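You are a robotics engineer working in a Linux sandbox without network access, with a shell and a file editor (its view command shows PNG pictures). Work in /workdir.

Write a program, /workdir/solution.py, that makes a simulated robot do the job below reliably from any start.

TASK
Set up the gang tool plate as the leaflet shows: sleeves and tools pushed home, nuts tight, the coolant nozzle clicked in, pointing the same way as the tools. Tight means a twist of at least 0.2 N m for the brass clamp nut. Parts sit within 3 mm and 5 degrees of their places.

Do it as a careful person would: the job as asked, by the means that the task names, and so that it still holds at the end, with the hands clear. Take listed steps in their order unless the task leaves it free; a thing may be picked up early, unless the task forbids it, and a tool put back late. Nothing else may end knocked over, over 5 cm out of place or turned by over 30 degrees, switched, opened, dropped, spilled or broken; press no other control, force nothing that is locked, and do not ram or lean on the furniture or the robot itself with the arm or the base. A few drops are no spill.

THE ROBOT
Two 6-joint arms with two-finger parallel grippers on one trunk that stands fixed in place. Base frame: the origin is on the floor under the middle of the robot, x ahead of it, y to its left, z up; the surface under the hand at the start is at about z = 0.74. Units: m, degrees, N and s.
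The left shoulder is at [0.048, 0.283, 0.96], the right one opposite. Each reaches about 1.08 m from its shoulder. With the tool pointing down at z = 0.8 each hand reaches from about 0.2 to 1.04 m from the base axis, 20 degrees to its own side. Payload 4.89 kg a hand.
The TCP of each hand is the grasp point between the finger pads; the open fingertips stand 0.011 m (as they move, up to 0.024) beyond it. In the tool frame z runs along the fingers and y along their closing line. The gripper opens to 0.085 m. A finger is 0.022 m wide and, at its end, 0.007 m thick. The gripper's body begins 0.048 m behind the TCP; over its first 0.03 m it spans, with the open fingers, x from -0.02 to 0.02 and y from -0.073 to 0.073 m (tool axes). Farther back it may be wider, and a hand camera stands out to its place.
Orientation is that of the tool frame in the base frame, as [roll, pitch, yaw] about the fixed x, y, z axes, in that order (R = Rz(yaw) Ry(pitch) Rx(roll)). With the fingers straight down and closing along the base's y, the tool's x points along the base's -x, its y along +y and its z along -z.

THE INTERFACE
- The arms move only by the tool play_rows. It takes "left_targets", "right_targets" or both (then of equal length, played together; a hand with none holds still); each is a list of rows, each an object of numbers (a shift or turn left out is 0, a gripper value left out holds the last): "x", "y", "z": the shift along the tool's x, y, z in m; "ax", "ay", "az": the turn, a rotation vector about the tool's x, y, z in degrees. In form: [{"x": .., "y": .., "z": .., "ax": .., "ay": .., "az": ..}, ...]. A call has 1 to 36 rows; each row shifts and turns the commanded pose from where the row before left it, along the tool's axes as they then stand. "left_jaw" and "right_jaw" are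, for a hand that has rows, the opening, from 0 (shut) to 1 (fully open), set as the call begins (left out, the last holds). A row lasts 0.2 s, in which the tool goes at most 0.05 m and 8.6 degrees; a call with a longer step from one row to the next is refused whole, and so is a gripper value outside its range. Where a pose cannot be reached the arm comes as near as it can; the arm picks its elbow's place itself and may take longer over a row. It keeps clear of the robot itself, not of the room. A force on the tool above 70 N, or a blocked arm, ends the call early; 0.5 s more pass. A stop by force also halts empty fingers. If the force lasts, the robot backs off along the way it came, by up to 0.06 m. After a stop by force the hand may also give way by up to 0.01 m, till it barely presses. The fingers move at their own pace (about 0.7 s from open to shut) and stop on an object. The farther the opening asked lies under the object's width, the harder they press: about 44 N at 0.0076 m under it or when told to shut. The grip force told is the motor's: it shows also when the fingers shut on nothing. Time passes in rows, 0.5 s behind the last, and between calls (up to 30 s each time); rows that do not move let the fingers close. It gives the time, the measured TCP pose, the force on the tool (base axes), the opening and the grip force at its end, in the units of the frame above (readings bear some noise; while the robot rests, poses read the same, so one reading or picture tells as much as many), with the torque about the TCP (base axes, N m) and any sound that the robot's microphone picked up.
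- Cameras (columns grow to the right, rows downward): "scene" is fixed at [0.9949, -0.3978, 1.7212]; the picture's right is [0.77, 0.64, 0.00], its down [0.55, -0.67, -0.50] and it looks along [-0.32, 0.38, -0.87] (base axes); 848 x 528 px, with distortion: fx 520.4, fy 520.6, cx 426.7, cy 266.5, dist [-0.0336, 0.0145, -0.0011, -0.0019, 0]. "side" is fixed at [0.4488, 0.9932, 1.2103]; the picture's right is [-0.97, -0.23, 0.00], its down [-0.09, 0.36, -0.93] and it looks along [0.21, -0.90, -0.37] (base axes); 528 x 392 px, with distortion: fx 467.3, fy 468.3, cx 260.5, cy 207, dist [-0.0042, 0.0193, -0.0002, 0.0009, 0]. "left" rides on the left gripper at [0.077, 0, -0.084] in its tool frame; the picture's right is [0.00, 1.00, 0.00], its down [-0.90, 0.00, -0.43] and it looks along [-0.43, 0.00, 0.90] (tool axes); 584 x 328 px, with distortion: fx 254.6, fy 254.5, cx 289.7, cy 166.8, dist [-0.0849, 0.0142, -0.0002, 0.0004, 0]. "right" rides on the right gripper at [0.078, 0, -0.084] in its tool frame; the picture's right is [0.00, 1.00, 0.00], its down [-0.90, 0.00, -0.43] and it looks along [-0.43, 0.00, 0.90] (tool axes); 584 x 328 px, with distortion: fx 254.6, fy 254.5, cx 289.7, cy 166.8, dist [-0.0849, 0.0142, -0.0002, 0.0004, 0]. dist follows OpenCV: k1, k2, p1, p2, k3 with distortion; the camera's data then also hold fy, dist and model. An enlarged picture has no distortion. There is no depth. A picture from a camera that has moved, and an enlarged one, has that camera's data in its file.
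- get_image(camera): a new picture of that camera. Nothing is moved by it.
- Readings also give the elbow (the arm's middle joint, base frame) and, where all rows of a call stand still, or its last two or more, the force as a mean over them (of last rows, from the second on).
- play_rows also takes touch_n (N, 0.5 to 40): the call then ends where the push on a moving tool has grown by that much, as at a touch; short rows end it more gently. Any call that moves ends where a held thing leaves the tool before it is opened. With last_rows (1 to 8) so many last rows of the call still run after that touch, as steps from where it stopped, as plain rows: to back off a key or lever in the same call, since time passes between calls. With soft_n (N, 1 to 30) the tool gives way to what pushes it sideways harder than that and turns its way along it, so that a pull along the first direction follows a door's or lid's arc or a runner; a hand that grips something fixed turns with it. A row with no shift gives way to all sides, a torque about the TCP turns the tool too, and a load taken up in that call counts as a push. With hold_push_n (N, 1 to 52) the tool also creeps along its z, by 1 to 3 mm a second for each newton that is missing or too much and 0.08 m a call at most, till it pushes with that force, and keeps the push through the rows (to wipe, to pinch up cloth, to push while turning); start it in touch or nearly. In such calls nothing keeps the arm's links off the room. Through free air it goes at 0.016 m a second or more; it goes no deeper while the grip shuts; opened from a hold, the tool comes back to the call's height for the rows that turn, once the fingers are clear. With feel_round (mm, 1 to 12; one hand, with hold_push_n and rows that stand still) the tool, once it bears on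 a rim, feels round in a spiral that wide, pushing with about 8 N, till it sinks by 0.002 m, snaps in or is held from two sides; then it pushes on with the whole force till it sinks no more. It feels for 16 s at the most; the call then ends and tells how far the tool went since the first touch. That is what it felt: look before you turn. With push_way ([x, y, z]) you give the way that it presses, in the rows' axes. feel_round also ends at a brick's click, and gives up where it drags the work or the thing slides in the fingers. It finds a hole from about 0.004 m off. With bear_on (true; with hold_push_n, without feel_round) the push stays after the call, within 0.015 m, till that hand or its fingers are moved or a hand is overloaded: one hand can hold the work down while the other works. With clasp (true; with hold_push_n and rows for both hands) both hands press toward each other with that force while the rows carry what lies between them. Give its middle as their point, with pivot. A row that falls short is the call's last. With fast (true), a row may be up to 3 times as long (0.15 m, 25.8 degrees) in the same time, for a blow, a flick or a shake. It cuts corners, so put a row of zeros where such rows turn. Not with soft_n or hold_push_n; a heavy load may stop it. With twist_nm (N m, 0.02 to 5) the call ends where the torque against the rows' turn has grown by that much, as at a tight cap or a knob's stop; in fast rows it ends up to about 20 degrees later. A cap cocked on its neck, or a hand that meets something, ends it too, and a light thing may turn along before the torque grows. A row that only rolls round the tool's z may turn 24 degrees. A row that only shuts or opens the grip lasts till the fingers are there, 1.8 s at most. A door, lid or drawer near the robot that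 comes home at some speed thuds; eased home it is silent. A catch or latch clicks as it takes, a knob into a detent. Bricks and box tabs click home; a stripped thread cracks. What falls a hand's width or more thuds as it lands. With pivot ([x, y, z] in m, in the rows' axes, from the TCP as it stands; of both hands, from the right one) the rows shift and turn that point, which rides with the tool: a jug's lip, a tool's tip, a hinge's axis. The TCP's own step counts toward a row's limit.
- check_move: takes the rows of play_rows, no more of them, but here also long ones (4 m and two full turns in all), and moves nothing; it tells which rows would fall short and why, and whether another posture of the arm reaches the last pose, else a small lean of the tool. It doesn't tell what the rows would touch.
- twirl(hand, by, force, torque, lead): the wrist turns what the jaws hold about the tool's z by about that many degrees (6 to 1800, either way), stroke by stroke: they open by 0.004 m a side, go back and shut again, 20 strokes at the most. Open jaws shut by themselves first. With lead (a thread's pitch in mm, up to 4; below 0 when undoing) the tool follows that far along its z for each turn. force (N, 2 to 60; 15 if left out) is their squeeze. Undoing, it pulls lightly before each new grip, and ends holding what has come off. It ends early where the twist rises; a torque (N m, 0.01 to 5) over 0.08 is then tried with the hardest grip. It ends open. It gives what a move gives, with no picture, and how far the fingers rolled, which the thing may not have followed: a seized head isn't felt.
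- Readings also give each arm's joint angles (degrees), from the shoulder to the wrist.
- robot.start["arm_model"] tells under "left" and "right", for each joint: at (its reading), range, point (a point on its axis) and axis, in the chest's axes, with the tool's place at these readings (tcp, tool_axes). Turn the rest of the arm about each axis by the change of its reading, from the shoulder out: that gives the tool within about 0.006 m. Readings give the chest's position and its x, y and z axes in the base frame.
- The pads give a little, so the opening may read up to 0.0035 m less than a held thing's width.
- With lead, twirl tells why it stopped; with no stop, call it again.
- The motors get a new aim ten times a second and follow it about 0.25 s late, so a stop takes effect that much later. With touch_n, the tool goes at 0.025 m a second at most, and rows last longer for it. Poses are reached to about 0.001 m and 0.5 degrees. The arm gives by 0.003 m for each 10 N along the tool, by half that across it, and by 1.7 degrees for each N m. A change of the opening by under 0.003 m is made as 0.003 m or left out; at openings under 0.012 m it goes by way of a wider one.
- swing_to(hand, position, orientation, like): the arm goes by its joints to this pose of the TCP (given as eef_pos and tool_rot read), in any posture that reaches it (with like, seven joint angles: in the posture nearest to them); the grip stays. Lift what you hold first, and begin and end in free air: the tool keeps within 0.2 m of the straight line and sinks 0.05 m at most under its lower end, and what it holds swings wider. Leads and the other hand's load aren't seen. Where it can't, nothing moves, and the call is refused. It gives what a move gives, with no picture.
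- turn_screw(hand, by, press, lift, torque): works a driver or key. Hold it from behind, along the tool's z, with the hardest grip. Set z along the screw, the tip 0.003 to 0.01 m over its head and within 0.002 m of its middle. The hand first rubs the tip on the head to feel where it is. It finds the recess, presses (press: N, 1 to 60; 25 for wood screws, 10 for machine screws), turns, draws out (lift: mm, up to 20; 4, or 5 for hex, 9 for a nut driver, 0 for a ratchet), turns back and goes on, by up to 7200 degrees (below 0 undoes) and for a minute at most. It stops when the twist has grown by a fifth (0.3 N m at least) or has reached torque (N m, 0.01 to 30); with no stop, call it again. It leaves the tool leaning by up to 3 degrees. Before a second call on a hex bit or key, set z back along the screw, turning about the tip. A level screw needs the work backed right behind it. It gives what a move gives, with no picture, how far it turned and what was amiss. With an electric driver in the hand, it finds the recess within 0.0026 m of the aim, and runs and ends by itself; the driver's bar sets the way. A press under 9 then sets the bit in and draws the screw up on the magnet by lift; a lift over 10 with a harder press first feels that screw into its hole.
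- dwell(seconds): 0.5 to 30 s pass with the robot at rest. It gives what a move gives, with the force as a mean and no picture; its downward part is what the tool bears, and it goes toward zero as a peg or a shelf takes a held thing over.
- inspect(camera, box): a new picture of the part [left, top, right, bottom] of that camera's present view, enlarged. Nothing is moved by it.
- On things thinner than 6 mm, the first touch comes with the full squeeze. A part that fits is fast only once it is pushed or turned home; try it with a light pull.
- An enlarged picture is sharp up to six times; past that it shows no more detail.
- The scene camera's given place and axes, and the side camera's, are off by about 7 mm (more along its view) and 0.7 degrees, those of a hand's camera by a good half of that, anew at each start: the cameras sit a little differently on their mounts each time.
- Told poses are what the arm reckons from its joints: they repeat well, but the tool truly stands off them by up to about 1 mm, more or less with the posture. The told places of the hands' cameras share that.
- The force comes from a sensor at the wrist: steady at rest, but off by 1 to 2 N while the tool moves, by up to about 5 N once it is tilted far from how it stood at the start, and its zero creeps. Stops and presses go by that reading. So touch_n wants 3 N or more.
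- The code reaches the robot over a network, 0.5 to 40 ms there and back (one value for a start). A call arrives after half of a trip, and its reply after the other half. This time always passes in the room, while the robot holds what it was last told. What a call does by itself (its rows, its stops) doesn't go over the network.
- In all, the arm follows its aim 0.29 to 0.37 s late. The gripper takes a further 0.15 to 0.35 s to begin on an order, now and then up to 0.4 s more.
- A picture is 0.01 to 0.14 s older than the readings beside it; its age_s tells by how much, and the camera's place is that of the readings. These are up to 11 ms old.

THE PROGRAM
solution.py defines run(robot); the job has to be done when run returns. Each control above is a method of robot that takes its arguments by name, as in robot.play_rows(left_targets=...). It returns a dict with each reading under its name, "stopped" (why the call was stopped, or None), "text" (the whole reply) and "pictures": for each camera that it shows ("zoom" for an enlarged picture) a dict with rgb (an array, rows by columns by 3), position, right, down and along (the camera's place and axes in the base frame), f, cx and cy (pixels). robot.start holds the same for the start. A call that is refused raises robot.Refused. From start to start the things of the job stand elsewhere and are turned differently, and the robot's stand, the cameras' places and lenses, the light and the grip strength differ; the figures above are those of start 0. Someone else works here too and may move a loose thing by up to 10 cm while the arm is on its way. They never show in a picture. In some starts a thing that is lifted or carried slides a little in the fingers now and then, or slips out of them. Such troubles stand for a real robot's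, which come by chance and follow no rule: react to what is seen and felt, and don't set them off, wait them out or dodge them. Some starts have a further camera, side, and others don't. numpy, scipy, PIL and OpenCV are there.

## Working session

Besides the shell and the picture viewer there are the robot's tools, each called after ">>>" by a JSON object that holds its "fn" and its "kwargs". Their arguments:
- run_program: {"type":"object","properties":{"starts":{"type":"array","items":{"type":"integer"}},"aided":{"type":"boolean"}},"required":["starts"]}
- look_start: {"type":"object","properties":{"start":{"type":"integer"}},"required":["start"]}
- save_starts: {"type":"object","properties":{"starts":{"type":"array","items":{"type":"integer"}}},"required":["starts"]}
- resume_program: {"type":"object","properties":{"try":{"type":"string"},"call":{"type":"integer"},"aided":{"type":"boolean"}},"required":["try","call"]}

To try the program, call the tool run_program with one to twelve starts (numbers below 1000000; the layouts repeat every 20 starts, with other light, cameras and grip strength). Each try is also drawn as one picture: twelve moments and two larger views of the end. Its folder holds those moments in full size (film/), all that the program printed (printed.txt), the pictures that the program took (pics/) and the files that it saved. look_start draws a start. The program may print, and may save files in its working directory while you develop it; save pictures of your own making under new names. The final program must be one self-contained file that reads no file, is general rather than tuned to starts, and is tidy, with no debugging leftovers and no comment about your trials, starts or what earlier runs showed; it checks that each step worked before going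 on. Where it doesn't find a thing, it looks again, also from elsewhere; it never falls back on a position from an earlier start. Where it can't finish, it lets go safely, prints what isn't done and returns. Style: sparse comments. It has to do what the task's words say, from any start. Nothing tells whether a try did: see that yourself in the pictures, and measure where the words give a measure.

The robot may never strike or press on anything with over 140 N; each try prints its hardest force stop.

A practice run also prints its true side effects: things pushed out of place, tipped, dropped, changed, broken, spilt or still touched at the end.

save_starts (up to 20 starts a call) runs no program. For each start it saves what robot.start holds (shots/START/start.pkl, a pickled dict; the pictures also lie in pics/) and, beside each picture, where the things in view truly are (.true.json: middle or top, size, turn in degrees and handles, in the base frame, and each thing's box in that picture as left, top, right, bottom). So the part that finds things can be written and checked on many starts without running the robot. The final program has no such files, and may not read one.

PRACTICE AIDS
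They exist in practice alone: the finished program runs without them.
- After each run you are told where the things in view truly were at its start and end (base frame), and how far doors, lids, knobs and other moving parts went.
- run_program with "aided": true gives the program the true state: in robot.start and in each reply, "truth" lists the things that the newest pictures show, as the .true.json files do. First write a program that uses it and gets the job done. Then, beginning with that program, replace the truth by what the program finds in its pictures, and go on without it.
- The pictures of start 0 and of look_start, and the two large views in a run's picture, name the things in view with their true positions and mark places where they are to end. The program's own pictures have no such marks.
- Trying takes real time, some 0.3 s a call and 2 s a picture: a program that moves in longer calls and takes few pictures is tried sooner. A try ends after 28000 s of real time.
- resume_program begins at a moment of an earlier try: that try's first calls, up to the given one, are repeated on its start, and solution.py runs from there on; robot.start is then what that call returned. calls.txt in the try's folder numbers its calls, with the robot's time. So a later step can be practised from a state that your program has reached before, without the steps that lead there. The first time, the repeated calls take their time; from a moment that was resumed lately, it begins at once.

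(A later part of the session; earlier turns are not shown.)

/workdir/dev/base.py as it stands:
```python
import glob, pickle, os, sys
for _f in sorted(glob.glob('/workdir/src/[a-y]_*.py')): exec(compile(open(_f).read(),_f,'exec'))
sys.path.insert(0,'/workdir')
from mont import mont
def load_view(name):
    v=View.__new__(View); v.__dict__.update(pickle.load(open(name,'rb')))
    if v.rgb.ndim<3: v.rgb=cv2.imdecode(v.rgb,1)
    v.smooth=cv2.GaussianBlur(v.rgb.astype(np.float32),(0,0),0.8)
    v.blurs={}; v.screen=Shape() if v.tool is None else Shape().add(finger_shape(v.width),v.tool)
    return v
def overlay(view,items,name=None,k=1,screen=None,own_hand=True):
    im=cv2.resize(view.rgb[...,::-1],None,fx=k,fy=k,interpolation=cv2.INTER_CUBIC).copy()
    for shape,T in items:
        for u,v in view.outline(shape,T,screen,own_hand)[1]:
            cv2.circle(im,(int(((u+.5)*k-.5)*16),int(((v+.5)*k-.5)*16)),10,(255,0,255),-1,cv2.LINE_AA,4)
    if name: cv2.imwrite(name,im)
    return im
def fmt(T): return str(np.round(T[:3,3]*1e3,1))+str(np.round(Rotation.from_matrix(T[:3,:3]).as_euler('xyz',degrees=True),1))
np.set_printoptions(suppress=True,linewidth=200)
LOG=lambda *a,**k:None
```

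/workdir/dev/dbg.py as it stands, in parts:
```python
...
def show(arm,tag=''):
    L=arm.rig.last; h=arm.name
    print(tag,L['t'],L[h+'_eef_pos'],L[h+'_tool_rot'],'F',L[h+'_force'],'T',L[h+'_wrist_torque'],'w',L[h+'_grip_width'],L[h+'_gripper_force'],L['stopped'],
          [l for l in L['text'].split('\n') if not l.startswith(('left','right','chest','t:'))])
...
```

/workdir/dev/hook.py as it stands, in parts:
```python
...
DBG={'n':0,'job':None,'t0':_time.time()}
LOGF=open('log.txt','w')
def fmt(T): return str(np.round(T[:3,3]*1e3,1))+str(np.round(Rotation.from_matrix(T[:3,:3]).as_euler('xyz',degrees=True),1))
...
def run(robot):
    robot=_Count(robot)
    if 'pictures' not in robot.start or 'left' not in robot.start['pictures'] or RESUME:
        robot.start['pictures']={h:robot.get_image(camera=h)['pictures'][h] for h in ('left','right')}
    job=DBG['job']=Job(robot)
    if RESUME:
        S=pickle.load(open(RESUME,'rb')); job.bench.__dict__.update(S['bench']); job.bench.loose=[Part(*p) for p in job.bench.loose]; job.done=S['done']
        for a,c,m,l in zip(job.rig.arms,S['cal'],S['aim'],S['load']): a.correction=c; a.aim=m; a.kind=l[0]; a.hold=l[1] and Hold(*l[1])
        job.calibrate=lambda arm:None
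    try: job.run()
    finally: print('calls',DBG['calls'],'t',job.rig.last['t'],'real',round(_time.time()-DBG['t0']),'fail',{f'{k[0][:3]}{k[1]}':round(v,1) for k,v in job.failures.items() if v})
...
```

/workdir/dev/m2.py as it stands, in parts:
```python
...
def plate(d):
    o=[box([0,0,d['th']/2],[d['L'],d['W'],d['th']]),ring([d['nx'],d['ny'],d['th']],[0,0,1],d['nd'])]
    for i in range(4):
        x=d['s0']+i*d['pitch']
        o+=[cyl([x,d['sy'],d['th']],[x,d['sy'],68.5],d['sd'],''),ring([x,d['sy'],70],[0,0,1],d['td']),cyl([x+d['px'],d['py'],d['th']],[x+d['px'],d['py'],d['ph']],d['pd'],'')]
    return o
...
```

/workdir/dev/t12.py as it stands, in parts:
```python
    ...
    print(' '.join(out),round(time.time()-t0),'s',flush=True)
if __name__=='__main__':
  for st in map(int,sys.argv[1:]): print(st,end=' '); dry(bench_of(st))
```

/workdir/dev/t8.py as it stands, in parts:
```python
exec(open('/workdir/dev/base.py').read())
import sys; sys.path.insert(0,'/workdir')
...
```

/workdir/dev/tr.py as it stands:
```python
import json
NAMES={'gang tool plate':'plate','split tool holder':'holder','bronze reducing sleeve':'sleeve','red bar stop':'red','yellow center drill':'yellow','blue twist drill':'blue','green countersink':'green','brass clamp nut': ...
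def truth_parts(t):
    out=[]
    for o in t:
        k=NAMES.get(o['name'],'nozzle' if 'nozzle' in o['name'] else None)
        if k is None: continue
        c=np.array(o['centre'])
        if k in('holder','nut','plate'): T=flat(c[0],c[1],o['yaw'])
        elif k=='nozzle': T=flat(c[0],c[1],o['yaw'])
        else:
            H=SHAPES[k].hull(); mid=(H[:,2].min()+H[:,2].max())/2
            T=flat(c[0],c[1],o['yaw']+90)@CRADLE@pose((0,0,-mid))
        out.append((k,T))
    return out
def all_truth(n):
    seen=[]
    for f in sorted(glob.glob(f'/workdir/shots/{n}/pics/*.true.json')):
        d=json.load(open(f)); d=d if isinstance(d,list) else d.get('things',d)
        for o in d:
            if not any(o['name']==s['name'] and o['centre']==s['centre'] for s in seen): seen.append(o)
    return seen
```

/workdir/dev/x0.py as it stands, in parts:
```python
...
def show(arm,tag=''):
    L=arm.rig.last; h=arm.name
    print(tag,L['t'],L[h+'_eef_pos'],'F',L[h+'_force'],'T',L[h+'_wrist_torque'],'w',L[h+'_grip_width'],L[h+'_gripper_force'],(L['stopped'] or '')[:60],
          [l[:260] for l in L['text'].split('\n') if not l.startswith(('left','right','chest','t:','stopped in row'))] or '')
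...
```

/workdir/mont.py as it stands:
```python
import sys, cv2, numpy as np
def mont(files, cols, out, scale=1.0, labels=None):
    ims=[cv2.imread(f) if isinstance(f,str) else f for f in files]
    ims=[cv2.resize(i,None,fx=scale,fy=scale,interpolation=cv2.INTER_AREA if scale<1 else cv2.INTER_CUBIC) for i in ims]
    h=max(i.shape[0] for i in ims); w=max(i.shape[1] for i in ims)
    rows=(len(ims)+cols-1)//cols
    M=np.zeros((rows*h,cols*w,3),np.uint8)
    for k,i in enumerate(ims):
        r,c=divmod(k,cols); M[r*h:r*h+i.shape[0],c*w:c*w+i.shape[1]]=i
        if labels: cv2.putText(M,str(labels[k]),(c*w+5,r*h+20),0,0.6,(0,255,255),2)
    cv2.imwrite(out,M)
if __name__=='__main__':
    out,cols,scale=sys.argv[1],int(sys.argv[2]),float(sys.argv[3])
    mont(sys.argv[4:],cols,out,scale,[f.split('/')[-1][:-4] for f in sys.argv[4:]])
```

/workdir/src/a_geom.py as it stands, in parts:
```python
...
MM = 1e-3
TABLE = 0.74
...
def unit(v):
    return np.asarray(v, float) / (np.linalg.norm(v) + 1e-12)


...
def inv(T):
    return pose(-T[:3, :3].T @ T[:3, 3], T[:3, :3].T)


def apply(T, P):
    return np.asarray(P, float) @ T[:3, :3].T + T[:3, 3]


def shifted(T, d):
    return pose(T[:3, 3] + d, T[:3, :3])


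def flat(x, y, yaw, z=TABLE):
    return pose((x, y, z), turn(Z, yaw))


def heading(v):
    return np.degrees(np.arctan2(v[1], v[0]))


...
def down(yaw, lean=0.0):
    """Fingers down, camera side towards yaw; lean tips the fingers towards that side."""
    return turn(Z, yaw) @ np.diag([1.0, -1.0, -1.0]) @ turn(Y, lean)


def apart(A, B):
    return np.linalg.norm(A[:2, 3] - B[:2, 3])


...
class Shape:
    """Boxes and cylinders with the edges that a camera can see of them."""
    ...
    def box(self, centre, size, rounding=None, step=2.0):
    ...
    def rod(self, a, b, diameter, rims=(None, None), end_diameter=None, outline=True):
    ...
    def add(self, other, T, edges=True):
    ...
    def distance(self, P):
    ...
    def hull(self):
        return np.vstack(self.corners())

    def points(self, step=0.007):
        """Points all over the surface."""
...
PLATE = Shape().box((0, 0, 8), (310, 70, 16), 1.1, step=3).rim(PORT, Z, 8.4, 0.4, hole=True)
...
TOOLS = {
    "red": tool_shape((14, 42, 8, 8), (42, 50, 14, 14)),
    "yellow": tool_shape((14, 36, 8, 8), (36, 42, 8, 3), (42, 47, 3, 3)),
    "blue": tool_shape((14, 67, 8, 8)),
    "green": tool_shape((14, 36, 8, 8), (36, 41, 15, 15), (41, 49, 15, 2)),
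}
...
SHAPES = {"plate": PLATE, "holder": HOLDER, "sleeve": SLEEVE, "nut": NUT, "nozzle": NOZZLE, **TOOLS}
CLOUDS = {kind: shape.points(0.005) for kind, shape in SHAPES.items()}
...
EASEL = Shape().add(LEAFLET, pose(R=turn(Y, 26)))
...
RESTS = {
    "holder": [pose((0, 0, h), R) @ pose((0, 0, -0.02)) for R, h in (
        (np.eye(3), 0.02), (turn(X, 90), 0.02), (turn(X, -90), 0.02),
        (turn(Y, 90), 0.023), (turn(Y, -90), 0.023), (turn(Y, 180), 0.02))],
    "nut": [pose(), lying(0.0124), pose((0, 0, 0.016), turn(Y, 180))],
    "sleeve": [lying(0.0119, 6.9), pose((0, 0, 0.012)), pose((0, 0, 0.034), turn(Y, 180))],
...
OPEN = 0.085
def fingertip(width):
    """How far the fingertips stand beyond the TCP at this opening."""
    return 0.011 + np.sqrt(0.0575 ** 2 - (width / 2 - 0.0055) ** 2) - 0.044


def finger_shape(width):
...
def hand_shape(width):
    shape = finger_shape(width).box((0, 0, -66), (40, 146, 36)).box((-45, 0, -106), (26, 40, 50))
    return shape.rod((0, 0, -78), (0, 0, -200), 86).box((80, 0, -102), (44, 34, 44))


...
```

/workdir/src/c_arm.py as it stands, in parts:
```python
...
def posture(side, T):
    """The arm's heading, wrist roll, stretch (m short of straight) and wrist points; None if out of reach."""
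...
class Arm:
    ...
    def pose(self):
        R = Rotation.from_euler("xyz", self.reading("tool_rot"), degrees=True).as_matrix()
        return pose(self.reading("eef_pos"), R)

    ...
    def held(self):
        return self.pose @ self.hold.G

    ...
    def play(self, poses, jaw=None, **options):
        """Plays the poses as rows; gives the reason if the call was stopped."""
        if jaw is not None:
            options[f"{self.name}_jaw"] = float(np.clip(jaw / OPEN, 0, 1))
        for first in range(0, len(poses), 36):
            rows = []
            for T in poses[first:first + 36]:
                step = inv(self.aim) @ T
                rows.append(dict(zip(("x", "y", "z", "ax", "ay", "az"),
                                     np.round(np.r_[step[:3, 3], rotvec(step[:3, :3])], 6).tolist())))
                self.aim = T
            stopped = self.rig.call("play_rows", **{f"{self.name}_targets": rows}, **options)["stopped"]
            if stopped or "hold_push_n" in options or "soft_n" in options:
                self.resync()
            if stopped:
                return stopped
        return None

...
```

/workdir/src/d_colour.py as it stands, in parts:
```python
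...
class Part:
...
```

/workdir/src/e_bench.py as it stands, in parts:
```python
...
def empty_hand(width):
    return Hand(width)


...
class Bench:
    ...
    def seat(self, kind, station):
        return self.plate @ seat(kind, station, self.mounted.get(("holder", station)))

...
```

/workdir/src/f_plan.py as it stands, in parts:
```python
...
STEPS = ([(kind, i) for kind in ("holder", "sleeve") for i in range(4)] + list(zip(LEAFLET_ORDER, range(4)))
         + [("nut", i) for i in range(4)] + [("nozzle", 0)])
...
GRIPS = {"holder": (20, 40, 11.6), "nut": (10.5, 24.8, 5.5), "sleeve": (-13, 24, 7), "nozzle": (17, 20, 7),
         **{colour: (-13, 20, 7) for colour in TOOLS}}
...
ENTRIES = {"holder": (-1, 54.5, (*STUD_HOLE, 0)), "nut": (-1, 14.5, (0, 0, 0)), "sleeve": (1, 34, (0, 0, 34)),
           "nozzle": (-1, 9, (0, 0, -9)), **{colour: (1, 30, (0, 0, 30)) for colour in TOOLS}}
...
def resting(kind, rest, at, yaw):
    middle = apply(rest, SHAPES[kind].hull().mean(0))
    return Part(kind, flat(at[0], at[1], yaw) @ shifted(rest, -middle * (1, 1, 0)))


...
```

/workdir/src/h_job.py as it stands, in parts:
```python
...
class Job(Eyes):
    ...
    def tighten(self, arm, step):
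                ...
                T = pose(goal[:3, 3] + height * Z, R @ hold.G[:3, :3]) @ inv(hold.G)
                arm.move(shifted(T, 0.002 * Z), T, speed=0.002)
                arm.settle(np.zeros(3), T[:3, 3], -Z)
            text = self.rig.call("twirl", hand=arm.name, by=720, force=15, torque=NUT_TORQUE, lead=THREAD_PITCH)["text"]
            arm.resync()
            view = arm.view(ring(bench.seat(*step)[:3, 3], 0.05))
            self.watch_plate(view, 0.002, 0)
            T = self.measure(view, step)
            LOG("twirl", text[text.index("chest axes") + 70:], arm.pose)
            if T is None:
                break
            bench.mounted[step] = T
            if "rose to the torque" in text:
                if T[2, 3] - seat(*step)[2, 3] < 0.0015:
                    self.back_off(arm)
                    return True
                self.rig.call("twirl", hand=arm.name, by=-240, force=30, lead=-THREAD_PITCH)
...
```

>>> {"fn": "run_program", "kwargs": {"starts": [17,3]}}

```text
start 17: the program crashed; ended at 24 s after 20 calls; force stops 0; side effects: none; picture: runs/014_start17/film.png
truly, at the start (base frame, m): gang tool plate middle [0.713, -0.036, 0.775], turned -91.0 degrees; split tool holder middle [0.511, 0.062, 0.76], turned 65.0 degrees; bronze reducing sleeve middle [0.768, -0.26, 0.77], turned -90.0 degrees; red bar stop middle [0.639, -0.371, 0.77], turned -90.0 degrees; split tool holder middle [0.431, 0.208, 0.76], turned -27.0 degrees; bronze reducing sleeve middle [0.768, -0.316, 0.77], turned -90.0 degrees; yellow center drill middle [0.641, -0.259, 0.77], turned -90.0 degrees; split tool holder middle [0.643, 0.259, 0.76], turned 122.0 degrees; bronze reducing sleeve middle [0.768, -0.372, 0.77], turned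 -90.0 degrees; blue twist drill middle [0.629, -0.427, 0.77], turned -90.0 degrees; split tool holder middle [0.507, 0.192, 0.76], turned -158.0 degrees; bronze reducing sleeve middle [0.767, -0.428, 0.77], turned -90.0 degrees; green countersink middle [0.639, -0.315, 0.77], turned -90.0 degrees; brass clamp nut middle [0.62, -0.075, 0.748], turned -126.0 degrees; brass clamp nut middle [0.512, -0.167, 0.748], turned -75.0 degrees; brass clamp nut middle [0.666, 0.192, 0.748], turned 3.0 degrees
truly, at the end (base frame, m): gang tool plate middle [0.713, -0.036, 0.775], turned -91.0 degrees; split tool holder middle [0.511, 0.062, 0.76], turned 65.0 degrees; bronze reducing sleeve middle [0.768, -0.26, 0.77], turned -90.0 degrees; red bar stop middle [0.639, -0.371, 0.77], turned -90.0 degrees; split tool holder middle [0.431, 0.208, 0.76], turned -27.0 degrees; bronze reducing sleeve middle [0.768, -0.316, 0.77], turned -90.0 degrees; yellow center drill middle [0.641, -0.259, 0.77], turned -90.0 degrees; split tool holder middle [0.643, 0.259, 0.76], turned 122.0 degrees; bronze reducing sleeve middle [0.768, -0.372, 0.77], turned -90.0 degrees; blue twist drill middle [0.629, -0.427, 0.77], turned -90.0 degrees; split tool holder middle [0.507, 0.192, 0.76], turned -158.0 degrees; bronze reducing sleeve middle [0.767, -0.428, 0.77], turned -90.0 degrees; green countersink middle [0.639, -0.315, 0.77], turned -90.0 degrees; brass clamp nut middle [0.62, -0.075, 0.748], turned -126.0 degrees; brass clamp nut middle [0.512, -0.167, 0.748], turned -75.0 degrees; brass clamp nut middle [0.666, 0.192, 0.748], turned 3.0 degrees
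calls 20 t 23.6 real 26 fail {}
Traceback (most recent call last):
  File "solution.py", line 2004, in run
    try: job.run()
         ~~~~~~~^^
  File "solution.py", line 1944, in run
    self.attempt(step, self.work)
    ~~~~~~~~~~~~^^^^^^^^^^^^^^^^^
  File "solution.py", line 1921, in attempt
    action(step)
    ~~~~~~^^^^^^
  File "solution.py", line 1875, in work
    self.survey()
    ~~~~~~~~~~~^^
  File "solution.py", line 1433, in survey
    views.append(self.scan(arm))
                 ~~~~~~~~~^^^^^
  File "solution.py", line 1463, in scan
    if self.identify(arm, kinds, places[0]) is None:
       ~~~~~~~~~~~~~^^^^^^^^^^^^^^^^^^^^^^^
  File "solution.py", line 1477, in identify
    part, score = max((recognise(view, kind, at, floors or [TABLE], screen) for kind in kinds), key=lambda f: f[1])
                  ~~~^^^^^^^^^^^^^^^^^^^^^^^^^^^^^^^^^^^^^^^^^^^^^^^^^^^^^^^^^^^^^^^^^^^^^^^^^^^^^^^^^^^^^^^^^^^^^^
  File "solution.py", line 1477, in <genexpr>
    part, score = max((recognise(view, kind, at, floors or [TABLE], screen) for kind in kinds), key=lambda f: f[1])
                       ~~~~~~~~~^^^^^^^^^^^^^^^^^^^^^^^^^^^^^^^^^^^^^^^^^^^
  File "solution.py", line 835, in recognise
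    score *= min(1.0, (painted_share(view, kind, part.T, screen, 0.4) or 0.0) / 0.4)
                       ~~~~~~~~~~~~~^^^^^^^^^^^^^^^^^^^^^^^^^^^^^^^^^
  File "solution.py", line 782, in painted_share
    shown = view.inside(uv, 0) & (view.sample(uv, view.own_hand.astype(np.float32))[:, 0] < 0.5)
                                  ~~~~~~~~~~~~~~~~~~~~~~~~~~~~~~~~~~~~~~~~~~~~~~~~~^^^^^^
IndexError: too many indices for array: array is 1-dimensional, but 2 were indexed

start 3: the program crashed; ended at 24 s after 20 calls; force stops 0; side effects: none; picture: runs/014_start3/film.png
truly, at the start (base frame, m): gang tool plate middle [0.831, 0.15, 0.775], turned -96.0 degrees; split tool holder middle [0.569, 0.144, 0.76], turned -25.0 degrees; bronze reducing sleeve middle [0.869, -0.26, 0.77], turned -113.0 degrees; red bar stop middle [0.706, -0.313, 0.77], turned -113.0 degrees; split tool holder middle [0.552, 0.237, 0.76], turned -170.0 degrees; bronze reducing sleeve middle [0.847, -0.312, 0.77], turned -113.0 degrees; yellow center drill middle [0.751, -0.21, 0.77], turned -113.0 degrees; split tool holder middle [0.941, 0.253, 0.76], turned 148.0 degrees; bronze reducing sleeve middle [0.825, -0.363, 0.77], turned -113.0 degrees; blue twist drill middle [0.676, -0.361, 0.77], turned -113.0 degrees; split tool holder middle [0.936, 0.182, 0.76], turned 75.0 degrees; bronze reducing sleeve middle [0.803, -0.415, 0.77], turned -113.0 degrees; green countersink middle [0.728, -0.261, 0.77], turned -113.0 degrees; brass clamp nut middle [0.962, 0.369, 0.748], turned 9.0 degrees; brass clamp nut middle [0.771, -0.058, 0.748], turned 101.0 degrees; brass clamp nut middle [0.691, 0.057, 0.748], turned -109.0 degrees
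truly, at the end (base frame, m): gang tool plate middle [0.831, 0.15, 0.775], turned -96.0 degrees; split tool holder middle [0.569, 0.144, 0.76], turned -25.0 degrees; bronze reducing sleeve middle [0.869, -0.26, 0.77], turned -113.0 degrees; red bar stop middle [0.706, -0.313, 0.77], turned -113.0 degrees; split tool holder middle [0.552, 0.237, 0.76], turned -170.0 degrees; bronze reducing sleeve middle [0.847, -0.312, 0.77], turned -113.0 degrees; yellow center drill middle [0.751, -0.21, 0.77], turned -113.0 degrees; split tool holder middle [0.941, 0.253, 0.76], turned 148.0 degrees; bronze reducing sleeve middle [0.825, -0.363, 0.77], turned -113.0 degrees; blue twist drill middle [0.676, -0.361, 0.77], turned -113.0 degrees; split tool holder middle [0.936, 0.182, 0.76], turned 75.0 degrees; bronze reducing sleeve middle [0.803, -0.415, 0.77], turned -113.0 degrees; green countersink middle [0.728, -0.261, 0.77], turned -113.0 degrees; brass clamp nut middle [0.962, 0.369, 0.748], turned 9.0 degrees; brass clamp nut middle [0.771, -0.058, 0.748], turned 101.0 degrees; brass clamp nut middle [0.691, 0.057, 0.748], turned -109.0 degrees
calls 20 t 23.9 real 26 fail {}
Traceback (most recent call last):
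  File "solution.py", line 2004, in run
    try: job.run()
         ~~~~~~~^^
  File "solution.py", line 1944, in run
    self.attempt(step, self.work)
    ~~~~~~~~~~~~^^^^^^^^^^^^^^^^^
  File "solution.py", line 1921, in attempt
    action(step)
    ~~~~~~^^^^^^
  File "solution.py", line 1875, in work
    self.survey()
    ~~~~~~~~~~~^^
  File "solution.py", line 1433, in survey
    views.append(self.scan(arm))
                 ~~~~~~~~~^^^^^
  File "solution.py", line 1463, in scan
    if self.identify(arm, kinds, places[0]) is None:
       ~~~~~~~~~~~~~^^^^^^^^^^^^^^^^^^^^^^^
  File "solution.py", line 1477, in identify
    part, score = max((recognise(view, kind, at, floors or [TABLE], screen) for kind in kinds), key=lambda f: f[1])
                  ~~~^^^^^^^^^^^^^^^^^^^^^^^^^^^^^^^^^^^^^^^^^^^^^^^^^^^^^^^^^^^^^^^^^^^^^^^^^^^^^^^^^^^^^^^^^^^^^^
  File "solution.py", line 1477, in <genexpr>
    part, score = max((recognise(view, kind, at, floors or [TABLE], screen) for kind in kinds), key=lambda f: f[1])
                       ~~~~~~~~~^^^^^^^^^^^^^^^^^^^^^^^^^^^^^^^^^^^^^^^^^^^
  File "solution.py", line 835, in recognise
    score *= min(1.0, (painted_share(view, kind, part.T, screen, 0.4) or 0.0) / 0.4)
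                       ~~~~~~~~~~~~~^^^^^^^^^^^^^^^^^^^^^^^^^^^^^^^^^
  File "solution.py", line 782, in painted_share
    shown = view.inside(uv, 0) & (view.sample(uv, view.own_hand.astype(np.float32))[:, 0] < 0.5)
                                  ~~~~~~~~~~~~~~~~~~~~~~~~~~~~~~~~~~~~~~~~~~~~~~~~~^^^^^^
IndexError: too many indices for array: array is 1-dimensional, but 2 were indexed
```

```bash
cd /workdir && sed -i 's/view.own_hand.astype(np.float32))\[:, 0\] < 0.5/view.own_hand.astype(np.float32)) < 0.5/' src/d_colour.py && cat > dev/mock.py <<'EOF'
"""usage: mock.py layout [seed] [p_drop] [p_move]"""
exec(open('/workdir/dev/base.py').read()); exec(open('/workdir/dev/tr.py').read())
exec(open('/workdir/dev/hook.py').read().replace("open('log.txt','w')","None"))
COL=dict(holder=(32,33,36),nut=(200,165,40),sleeve=(170,95,35),plate=(190,192,200),red=(175,30,30),yellow=(215,180,25),blue=(35,75,180),green=(25,130,60))
def paint(kind):
    S=SHAPES[kind].solids; steel=(165,165,170)
    if kind in TOOLS: cols=[COL[kind]]+[steel]*(len(S)-1)
    elif kind=='nozzle': cols=[COL['nut'],COL['nut'],COL['blue'],(210,105,30)]+[COL['blue']]*3
    else: cols=[COL[kind]]+[COL[kind] if kind!='plate' else (130,130,135)]*(len(S)-1)
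    out=list(zip(S,cols)); H=Shape()
    if kind=='holder': H.rod((14,-9,-.05),(14,-9,40.05),7).rod((-7,-20.05,22),(-7,20.05,22),16.2).rod((14,11,-.05),(14,11,5),7)
    if kind=='nut': H.rod((0,0,-.05),(0,0,16.05),6.4)
    if kind=='sleeve': H.rod((0,0,-12.05),(0,0,0),10)
    if kind=='plate': H.rod((135,12,10),(135,12,16.05),8.4)
    return out+[(s,(8,8,8)) for s in H.solids]
PAINT={k:paint(k) for k in SHAPES}
def render(C,f,cx,cy,items):
    W,H=584,328; u,v=np.meshgrid(np.arange(W),np.arange(H)); D=np.stack([(u-cx)/f,(v-cy)/f,np.ones_like(u,float)],-1)@C[:3,:3].T
    eye=C[:3,3]; depth=np.full((H,W),9.); im=np.full((H,W,3),70.); L=unit([.35,-.2,.9]); cube=np.array(list(itertools.product((-1,1),repeat=3)))
    for (F,h,rnd),col in items:
        Q=(apply(F,cube*h)-eye)@C[:3,:3]
        if Q[:,2].max()<0.01: continue
        if Q[:,2].min()<0.01: a,b=np.zeros(2,int),np.array([W,H])
        else: q=Q[:,:2]/Q[:,2:]*f+(cx,cy); a=np.clip(q.min(0)-1,0,(W,H)).astype(int); b=np.clip(q.max(0)+2,0,(W,H)).astype(int)
        if (b<=a).any(): continue
        sl=np.s_[a[1]:b[1],a[0]:b[0]]; d=D[sl]@F[:3,:3]+1e-12; o=(eye-F[:3,3])@F[:3,:3]
        t1,t2=(-h-o)/d,(h-o)/d; lo=np.minimum(t1,t2); near=lo.max(-1); far=np.maximum(t1,t2).min(-1)
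        n=-np.sign(d)*(lo==near[...,None])
        if rnd:
            A=(d[...,:2]**2).sum(-1); B=d[...,:2]@o[:2]; r=np.sqrt(np.maximum(B*B-A*(o[:2]@o[:2]-h[0]**2),0)); t=(-B-r)/A
            side=t>near; near=np.maximum(near,t); far=np.minimum(far,(-B+r)/A); n=np.where(side[...,None],(o+d*near[...,None])*(1,1,0)/h[0],n)
        hit=(near<far)&(near>0)&(near<depth[sl]); depth[sl][hit]=near[hit]
        im[sl][hit]=np.outer(0.68+0.36*(n[hit]@F[:3,:3].T@L),col)
    return np.clip(cv2.GaussianBlur(im,(0,0),0.7)+np.random.randn(H,W,3)*1.5,0,255).astype(np.uint8)
class Mock:
    class Refused(Exception): pass
    def __init__(s,st,seed,pd,pm):
        s.rng=np.random.default_rng(seed); s.pd,s.pm=pd,pm; s.t=0; s.parts=[]; s.warn=collections.Counter()
        TP=truth_parts(all_truth(st)); s.plate=[T for k,T in TP if k=='plate'][0]; s.on={}
        for k,T in TP:
            if k not in('plate','nozzle'): s.parts.append(Part(k,T,TABLE,k=='sleeve' or k in TOOLS))
        sl=[p.T for p in s.parts if p.kind=='sleeve']; s.rack=flat(*np.mean([T[:2,3] for T in sl],0),heading(sl[0][:3,2]))
        ex=max(0.86,max(apply(T,SHAPES[k].hull())[:,0].max() for k,T in TP if k=='plate')+0.03,*[p.T[0,3]+.04 for p in s.parts if abs(p.T[1,3]-s.plate[1,3])<0.24])
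        s.easel=flat(ex,s.plate[1,3],0); R=Shape().box((-66,0,5),(222,230,10))
        for i,sg in itertools.product(range(4),(1,-1)):
            for x,y in((-6,13.5),(26,10),(-117,11.5),(-86,7)): R.box((x,(i-1.5)*56+sg*y,19.5),(6,3,19))
        s.rackshape=R; W=Shape().box((0,0,-20),(800,1700,40)); s.fixed=[(x,(108,128,114)) for x in Shape().add(W,flat(ex+.19-.4 if ex<0.98 else ex+.19-.4,-0.1,0)).add(W,flat(0.74,-0.1,0)).solids]
        s.fixed+=[(x,(185,140,80)) for x in Shape().add(R,s.rack).add(Shape().box((205,0,300),(20,2000,800)),s.easel).solids]
        s.fixed+=[(x,(195,193,188)) for x in Shape().add(EASEL,s.easel).solids]
        for k,n in(('holder',4),('nut',4),('nozzle',1)):
            while sum(p.kind==k for p in s.parts)<n: s.parts.append(s.somewhere(k,np.array([0.7,0.3,0]),0.22,RESTS[k][0]))
        s.T={'left':pose((0.65,0.23,1.065),down(180)),'right':pose((0.635,-0.3,1.067),down(180))}; s.w={'left':OPEN,'right':OPEN}; s.held={'left':None,'right':None}
        s.start=s.reply(); s.start['pictures']={h:s.picture(h) for h in s.T}
    def obstacles(s,skip=None):
        S=Shape().add(s.rackshape,s.rack,False).add(EASEL,s.easel,False)
        if skip!='plate': S.add(PLATE,s.plate,False)
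        for p in s.parts: S.add(p.shape,p.T,False)
        for (k,_),T in s.on.items():
            if skip!='plate': S.add(SHAPES[k],s.plate@T,False)
        return S
    def somewhere(s,k,at,r,rest):
        for i in range(999):
            p=resting(k,rest,at+s.rng.uniform(-1,1,3)*r*(1+i/50),s.rng.uniform(0,360))
            if s.obstacles().distance(apply(p.T,CLOUDS[k])).min()>0.008 and 0.42<p.T[0,3]<s.easel[0,3]-.03: return p
    def reply(s,stopped=None,text=''):
        r=dict(t=s.t,stopped=stopped,text='chest axes'+' '*70+text+(stopped or ''),pictures={})
        for h,T in s.T.items(): r.update({h+'_eef_pos':T[:3,3].round(4).tolist(),h+'_tool_rot':Rotation.from_matrix(T[:3,:3]).as_euler('xyz',degrees=True).round(1).tolist(),h+'_grip_width':s.w[h],h+'_force':[0,0,0]})
        return r
    def picture(s,h,box=None):
        C=s.T[h]@pose((0.077,0,-0.084),np.stack([Y,unit([-.9,0,-.43]),unit([-.43,0,.9])],1)); f,cx,cy=254.6,289.7,166.8
        if box is not None:
            k=584/(box[2]-box[0]); f,cx,cy=f*k,(cx-box[0])*k,(cy-box[1])*k
        things=[(p.kind,p.T) for p in s.parts]+[('plate',s.plate)]+[(k,s.plate@T) for (k,_),T in s.on.items()]+[(x[0],s.T[a]@x[1]) for a,x in s.held.items() if x and x[0]!='plate']
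        items=s.fixed+[((T@F,hh,r),c) for k,T in things for (F,hh,r),c in PAINT[k]]+[(x,(45,45,48)) for x in Shape().add(finger_shape(s.w[h]),s.T[h]).solids]
        return dict(rgb=render(C,f,cx,cy,items),f=f,cx=cx,cy=cy,position=C[:3,3],right=C[:3,0],down=C[:3,1],along=C[:3,2])
    def get_image(s,camera): return dict(s.reply(),pictures={camera:s.picture(camera)})
    def inspect(s,camera,box): return dict(s.reply(),pictures={'zoom':s.picture(camera,box)})
    def dwell(s,seconds): return s.reply()
    def station(s,k,T):
        for st in STEPS:
            if st[0]==k and st not in s.on:
                g=s.plate@seat(*st); e=inv(g)@T; sg,L,tip=ENTRIES[k]; q=apply(e,np.array(tip)*MM)-np.array(tip)*MM
                if np.hypot(q[0],q[1])<0.005 and -0.006<-sg*q[2]<L*MM and e[2,2]>0.99: return st,-sg*q[2],np.hypot(q[0],q[1])
    def jaw(s,h,w):
        T=s.T[h]
        if s.held[h] and w>s.w[h]:
            k,G=s.held[h]; s.held[h]=None
            if k=='plate': s.plate=flat(*s.plate[:2,3],heading(s.plate[:3,0]))
            elif s.station(k,T@G):
                st,left,_=s.station(k,T@G); s.on[st]=seat(*st)@pose((0,0,-ENTRIES[k][0]*max(left,0)*(k!='holder')))
            else:
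                P=T@G; rest=max(RESTS[k],key=lambda r:r[2,:3]@P[2,:3] if k in('holder','nozzle') else -abs(r[2,2]-P[2,2])); ax=2 if abs(rest[2,2])<.7 else 0
                if apply(P,CLOUDS[k])[:,2].min()>TABLE+.006: s.warn['released high '+k]+=1
                s.parts.append(Part(k,flat(*P[:2,3],heading(P[:3,ax])-heading(rest[:3,ax]))@pose((0,0,rest[2,3]),rest[:3,:3])))
        if not s.held[h] and w<s.w[h]:
            for x,k,P in [(p,p.kind,p.T) for p in s.parts]+[(st,st[0],s.plate@P) for st,P in reversed(s.on.items())]+[(None,'plate',s.plate)]:
                Q=apply(inv(T)@P,SHAPES[k].points(0.002)); Q=Q[(abs(Q[:,0])<.0105)&(Q[:,2]<fingertip(GRIPS.get(k,(0,70))[1]*MM))&(Q[:,2]>-.015)&(abs(Q[:,1])<s.w[h]/2+.002)]
                if len(Q) and np.ptp(Q[:,1])>w:
                    G=shifted(inv(T)@P,-Y*(Q[:,1].min()+Q[:,1].max())/2); s.held[h]=(k,G); s.w[h]=np.ptp(Q[:,1])-0.0005
                    if isinstance(x,Part): s.parts.remove(x)
                    elif x: del s.on[x]
                    return
        if not s.held[h]: s.w[h]=w
    def play_rows(s,touch_n=None,feel_round=None,hold_push_n=None,push_way=None,**kw):
        h='left' if 'left_targets' in kw else 'right'; rows=kw[h+'_targets']; text=''
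        if not 1<=len(rows)<=36: raise s.Refused('rows')
        for r in rows:
            if np.linalg.norm([r[k] for k in'xyz'])>.05 or np.linalg.norm([r[k] for k in('ax','ay','az')])>8.6: raise s.Refused('long row')
        if h+'_jaw' in kw: s.jaw(h,kw[h+'_jaw']*OPEN)
        if s.rng.random()<s.pm and len(rows)>6 and s.parts:
            if s.rng.random()<.15 and not s.held[h]:
                for _ in range(30):
                    P=shifted(s.plate,s.rng.uniform(-.07,.07,3)*(1,1,0))
                    if s.obstacles('plate').distance(apply(P,CLOUDS['plate'])).min()>.005: s.plate=P; print('MOVED plate',file=LOGF); break
            else:
                p=min(s.parts,key=lambda p:apart(p.T,s.T[h]))
                if not p.cradled: s.parts.remove(p); s.parts.append(s.somewhere(p.kind,p.middle,.07,RESTS[p.kind][0])); print('MOVED',p.kind,file=LOGF)
        for r in rows:
            s.t+=.2; old=s.T[h]; T=old@pose([r[k] for k in'xyz'],Rotation.from_rotvec([r[k] for k in('ax','ay','az')],degrees=True).as_matrix())
            if posture(1 if h=='left' else -1,T) is None: s.warn['unreachable']+=1
            x=s.held[h]; low=apply(T,empty_hand(round(s.w[h],3)).ends)[:,2].min()
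            if x and x[0]=='plate': s.plate=T@x[1]
            elif x:
                k,G=x; hit=s.station(k,T@G)
                if hit and hit[2]>.0016 and not feel_round: s.warn['rim '+k]+=1; return s.reply('force')
                if hit and hit[1]<(0.0058 if k=='nut' else 0) and (s.station(k,old@G) or (0,1))[1]>hit[1]:
                    s.T[h]=shifted(T,unit(old[:3,3]-T[:3,3])*((0.0058 if k=='nut' else 0)-hit[1])); return s.reply('force','heard: snap' if k=='nozzle' else '')
                if T[2,3]<old[2,3] and apply(T@G,CLOUDS[k])[:,2].min()<TABLE-.0005: return s.reply('force')
                if not hit and low>TABLE+.05 and s.rng.random()<s.pd:
                    s.held[h]=None; s.w[h]=0; s.parts.append(s.somewhere(k,(T@G)[:3,3],.03,RESTS[k][s.rng.integers(len(RESTS[k]))*(s.rng.random()<.6)])); print('DROPPED',k,fmt(s.parts[-1].T),file=LOGF); return s.reply('left the tool')
            elif T[2,3]<old[2,3] and low<0.7688 and any(p.cradled and apart(p.T,T)<.025 for p in s.parts): return s.reply('force')
            if low<1.0:
                gap=s.obstacles('plate' if x and x[0]=='plate' else None).distance(apply(T,HP(round(s.w[h],3)))).min()
                if gap<-0.0012 or low<TABLE: s.warn['hit c%d'%DBG['calls']]+=1
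            s.T[h]=T
        if feel_round and s.held[h]: s.T[h]=shifted(s.T[h],s.T[h][:3,:3]@push_way*0.001)
        return s.reply(None,text)
    def twirl(s,hand,by,**kw):
        s.jaw(hand,0); s.t+=50; x=s.held[hand]
        if not x: s.w[hand]=.03; return s.reply()
        hit=s.station('nut',s.T[hand]@x[1]); d=min(hit[1],by/360*MM); s.T[hand]=shifted(s.T[hand],-Z*d); s.jaw(hand,.037)
        return s.reply('the twist at the wrist rose to the torque asked for' if d<by/360*MM-1e-9 else None)
HP=functools.lru_cache(None)(lambda w:hand_shape(w).points(0.012))
if __name__=='__main__':
    a=sys.argv[1:]+['0','0','0']; d=f'/workdir/v/mock{a[0]}'; os.system(f'rm -rf {d}; mkdir -p {d}'); os.chdir(d); LOGF=open('log.txt','w')
    m=Mock(int(a[0]),int(a[1]),float(a[2]),float(a[3])); run(m); print('layout',a[0],'on',len(m.on),dict(m.warn))
EOF
export OMP_NUM_THREADS=1 OPENBLAS_NUM_THREADS=1; timeout 560 python dev/mock.py 17 2>&1 | tail -8 | cut -c1-200; cut -c1-150 v/mock17/log.txt | tail -n 12
```

```text
The gang tool plate is set up.
calls 709 t 1074.4000000000183 real 194 fail {'blu2': 2.3, 'noz0': 2.3}
layout 17 on 17 {'rim blue': 14, 'released high blue': 1}
    c662 t1037 closed nozzle 0.0195 [-0.  0. -0.][-0. -0. -0.]
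    c664 t1041 push ('nozzle', 0) 6 [-0.1 -0.1  0.7][-0. -0. -0.] [0. 0. 0.] True
225 c668 t1042 plate 0.646 [-0.4 -0.1  0. ][0.  0.  0.3]
226 c668 t1042 measure ('nozzle', 0) 0.875 None [-0.  -0.   0.2][ 0.1 -0.  -8. ]
    c668 t1042 trouble ('nozzle', 0) the nozzle isn't home
227,228,229,230,231,232,233,234,235,236,237,238 c696 t1062 survey {} [713.2 -36.2 740. ][  0.    0.  -91.1] [860.2 -36.  740. ][-0. -0. -0.] [1054.6 -
239 c698 t1066 plate 0.74 [ 0.  -1.6  0. ][ 0.  0. -0.]
    c701 t1069 reach_in -1.91e-05 None
    c702 t1069 closed nozzle 0.0195 [-0.1  0.  -0. ][ 0.  -0.1  0. ]
    c704 t1069 push ('nozzle', 0) 6 [-0.1 -0.   0.2][ 0.1 -0.1 -5.9] [0. 0. 0.] True
240 c708 t1070 plate 0.816 [-0.2  0.   0. ][0.  0.  0.1]
241 c708 t1070 measure ('nozzle', 0) 0.976 None [-0.  -0.   0.7][0.1 0.  0. ]
```

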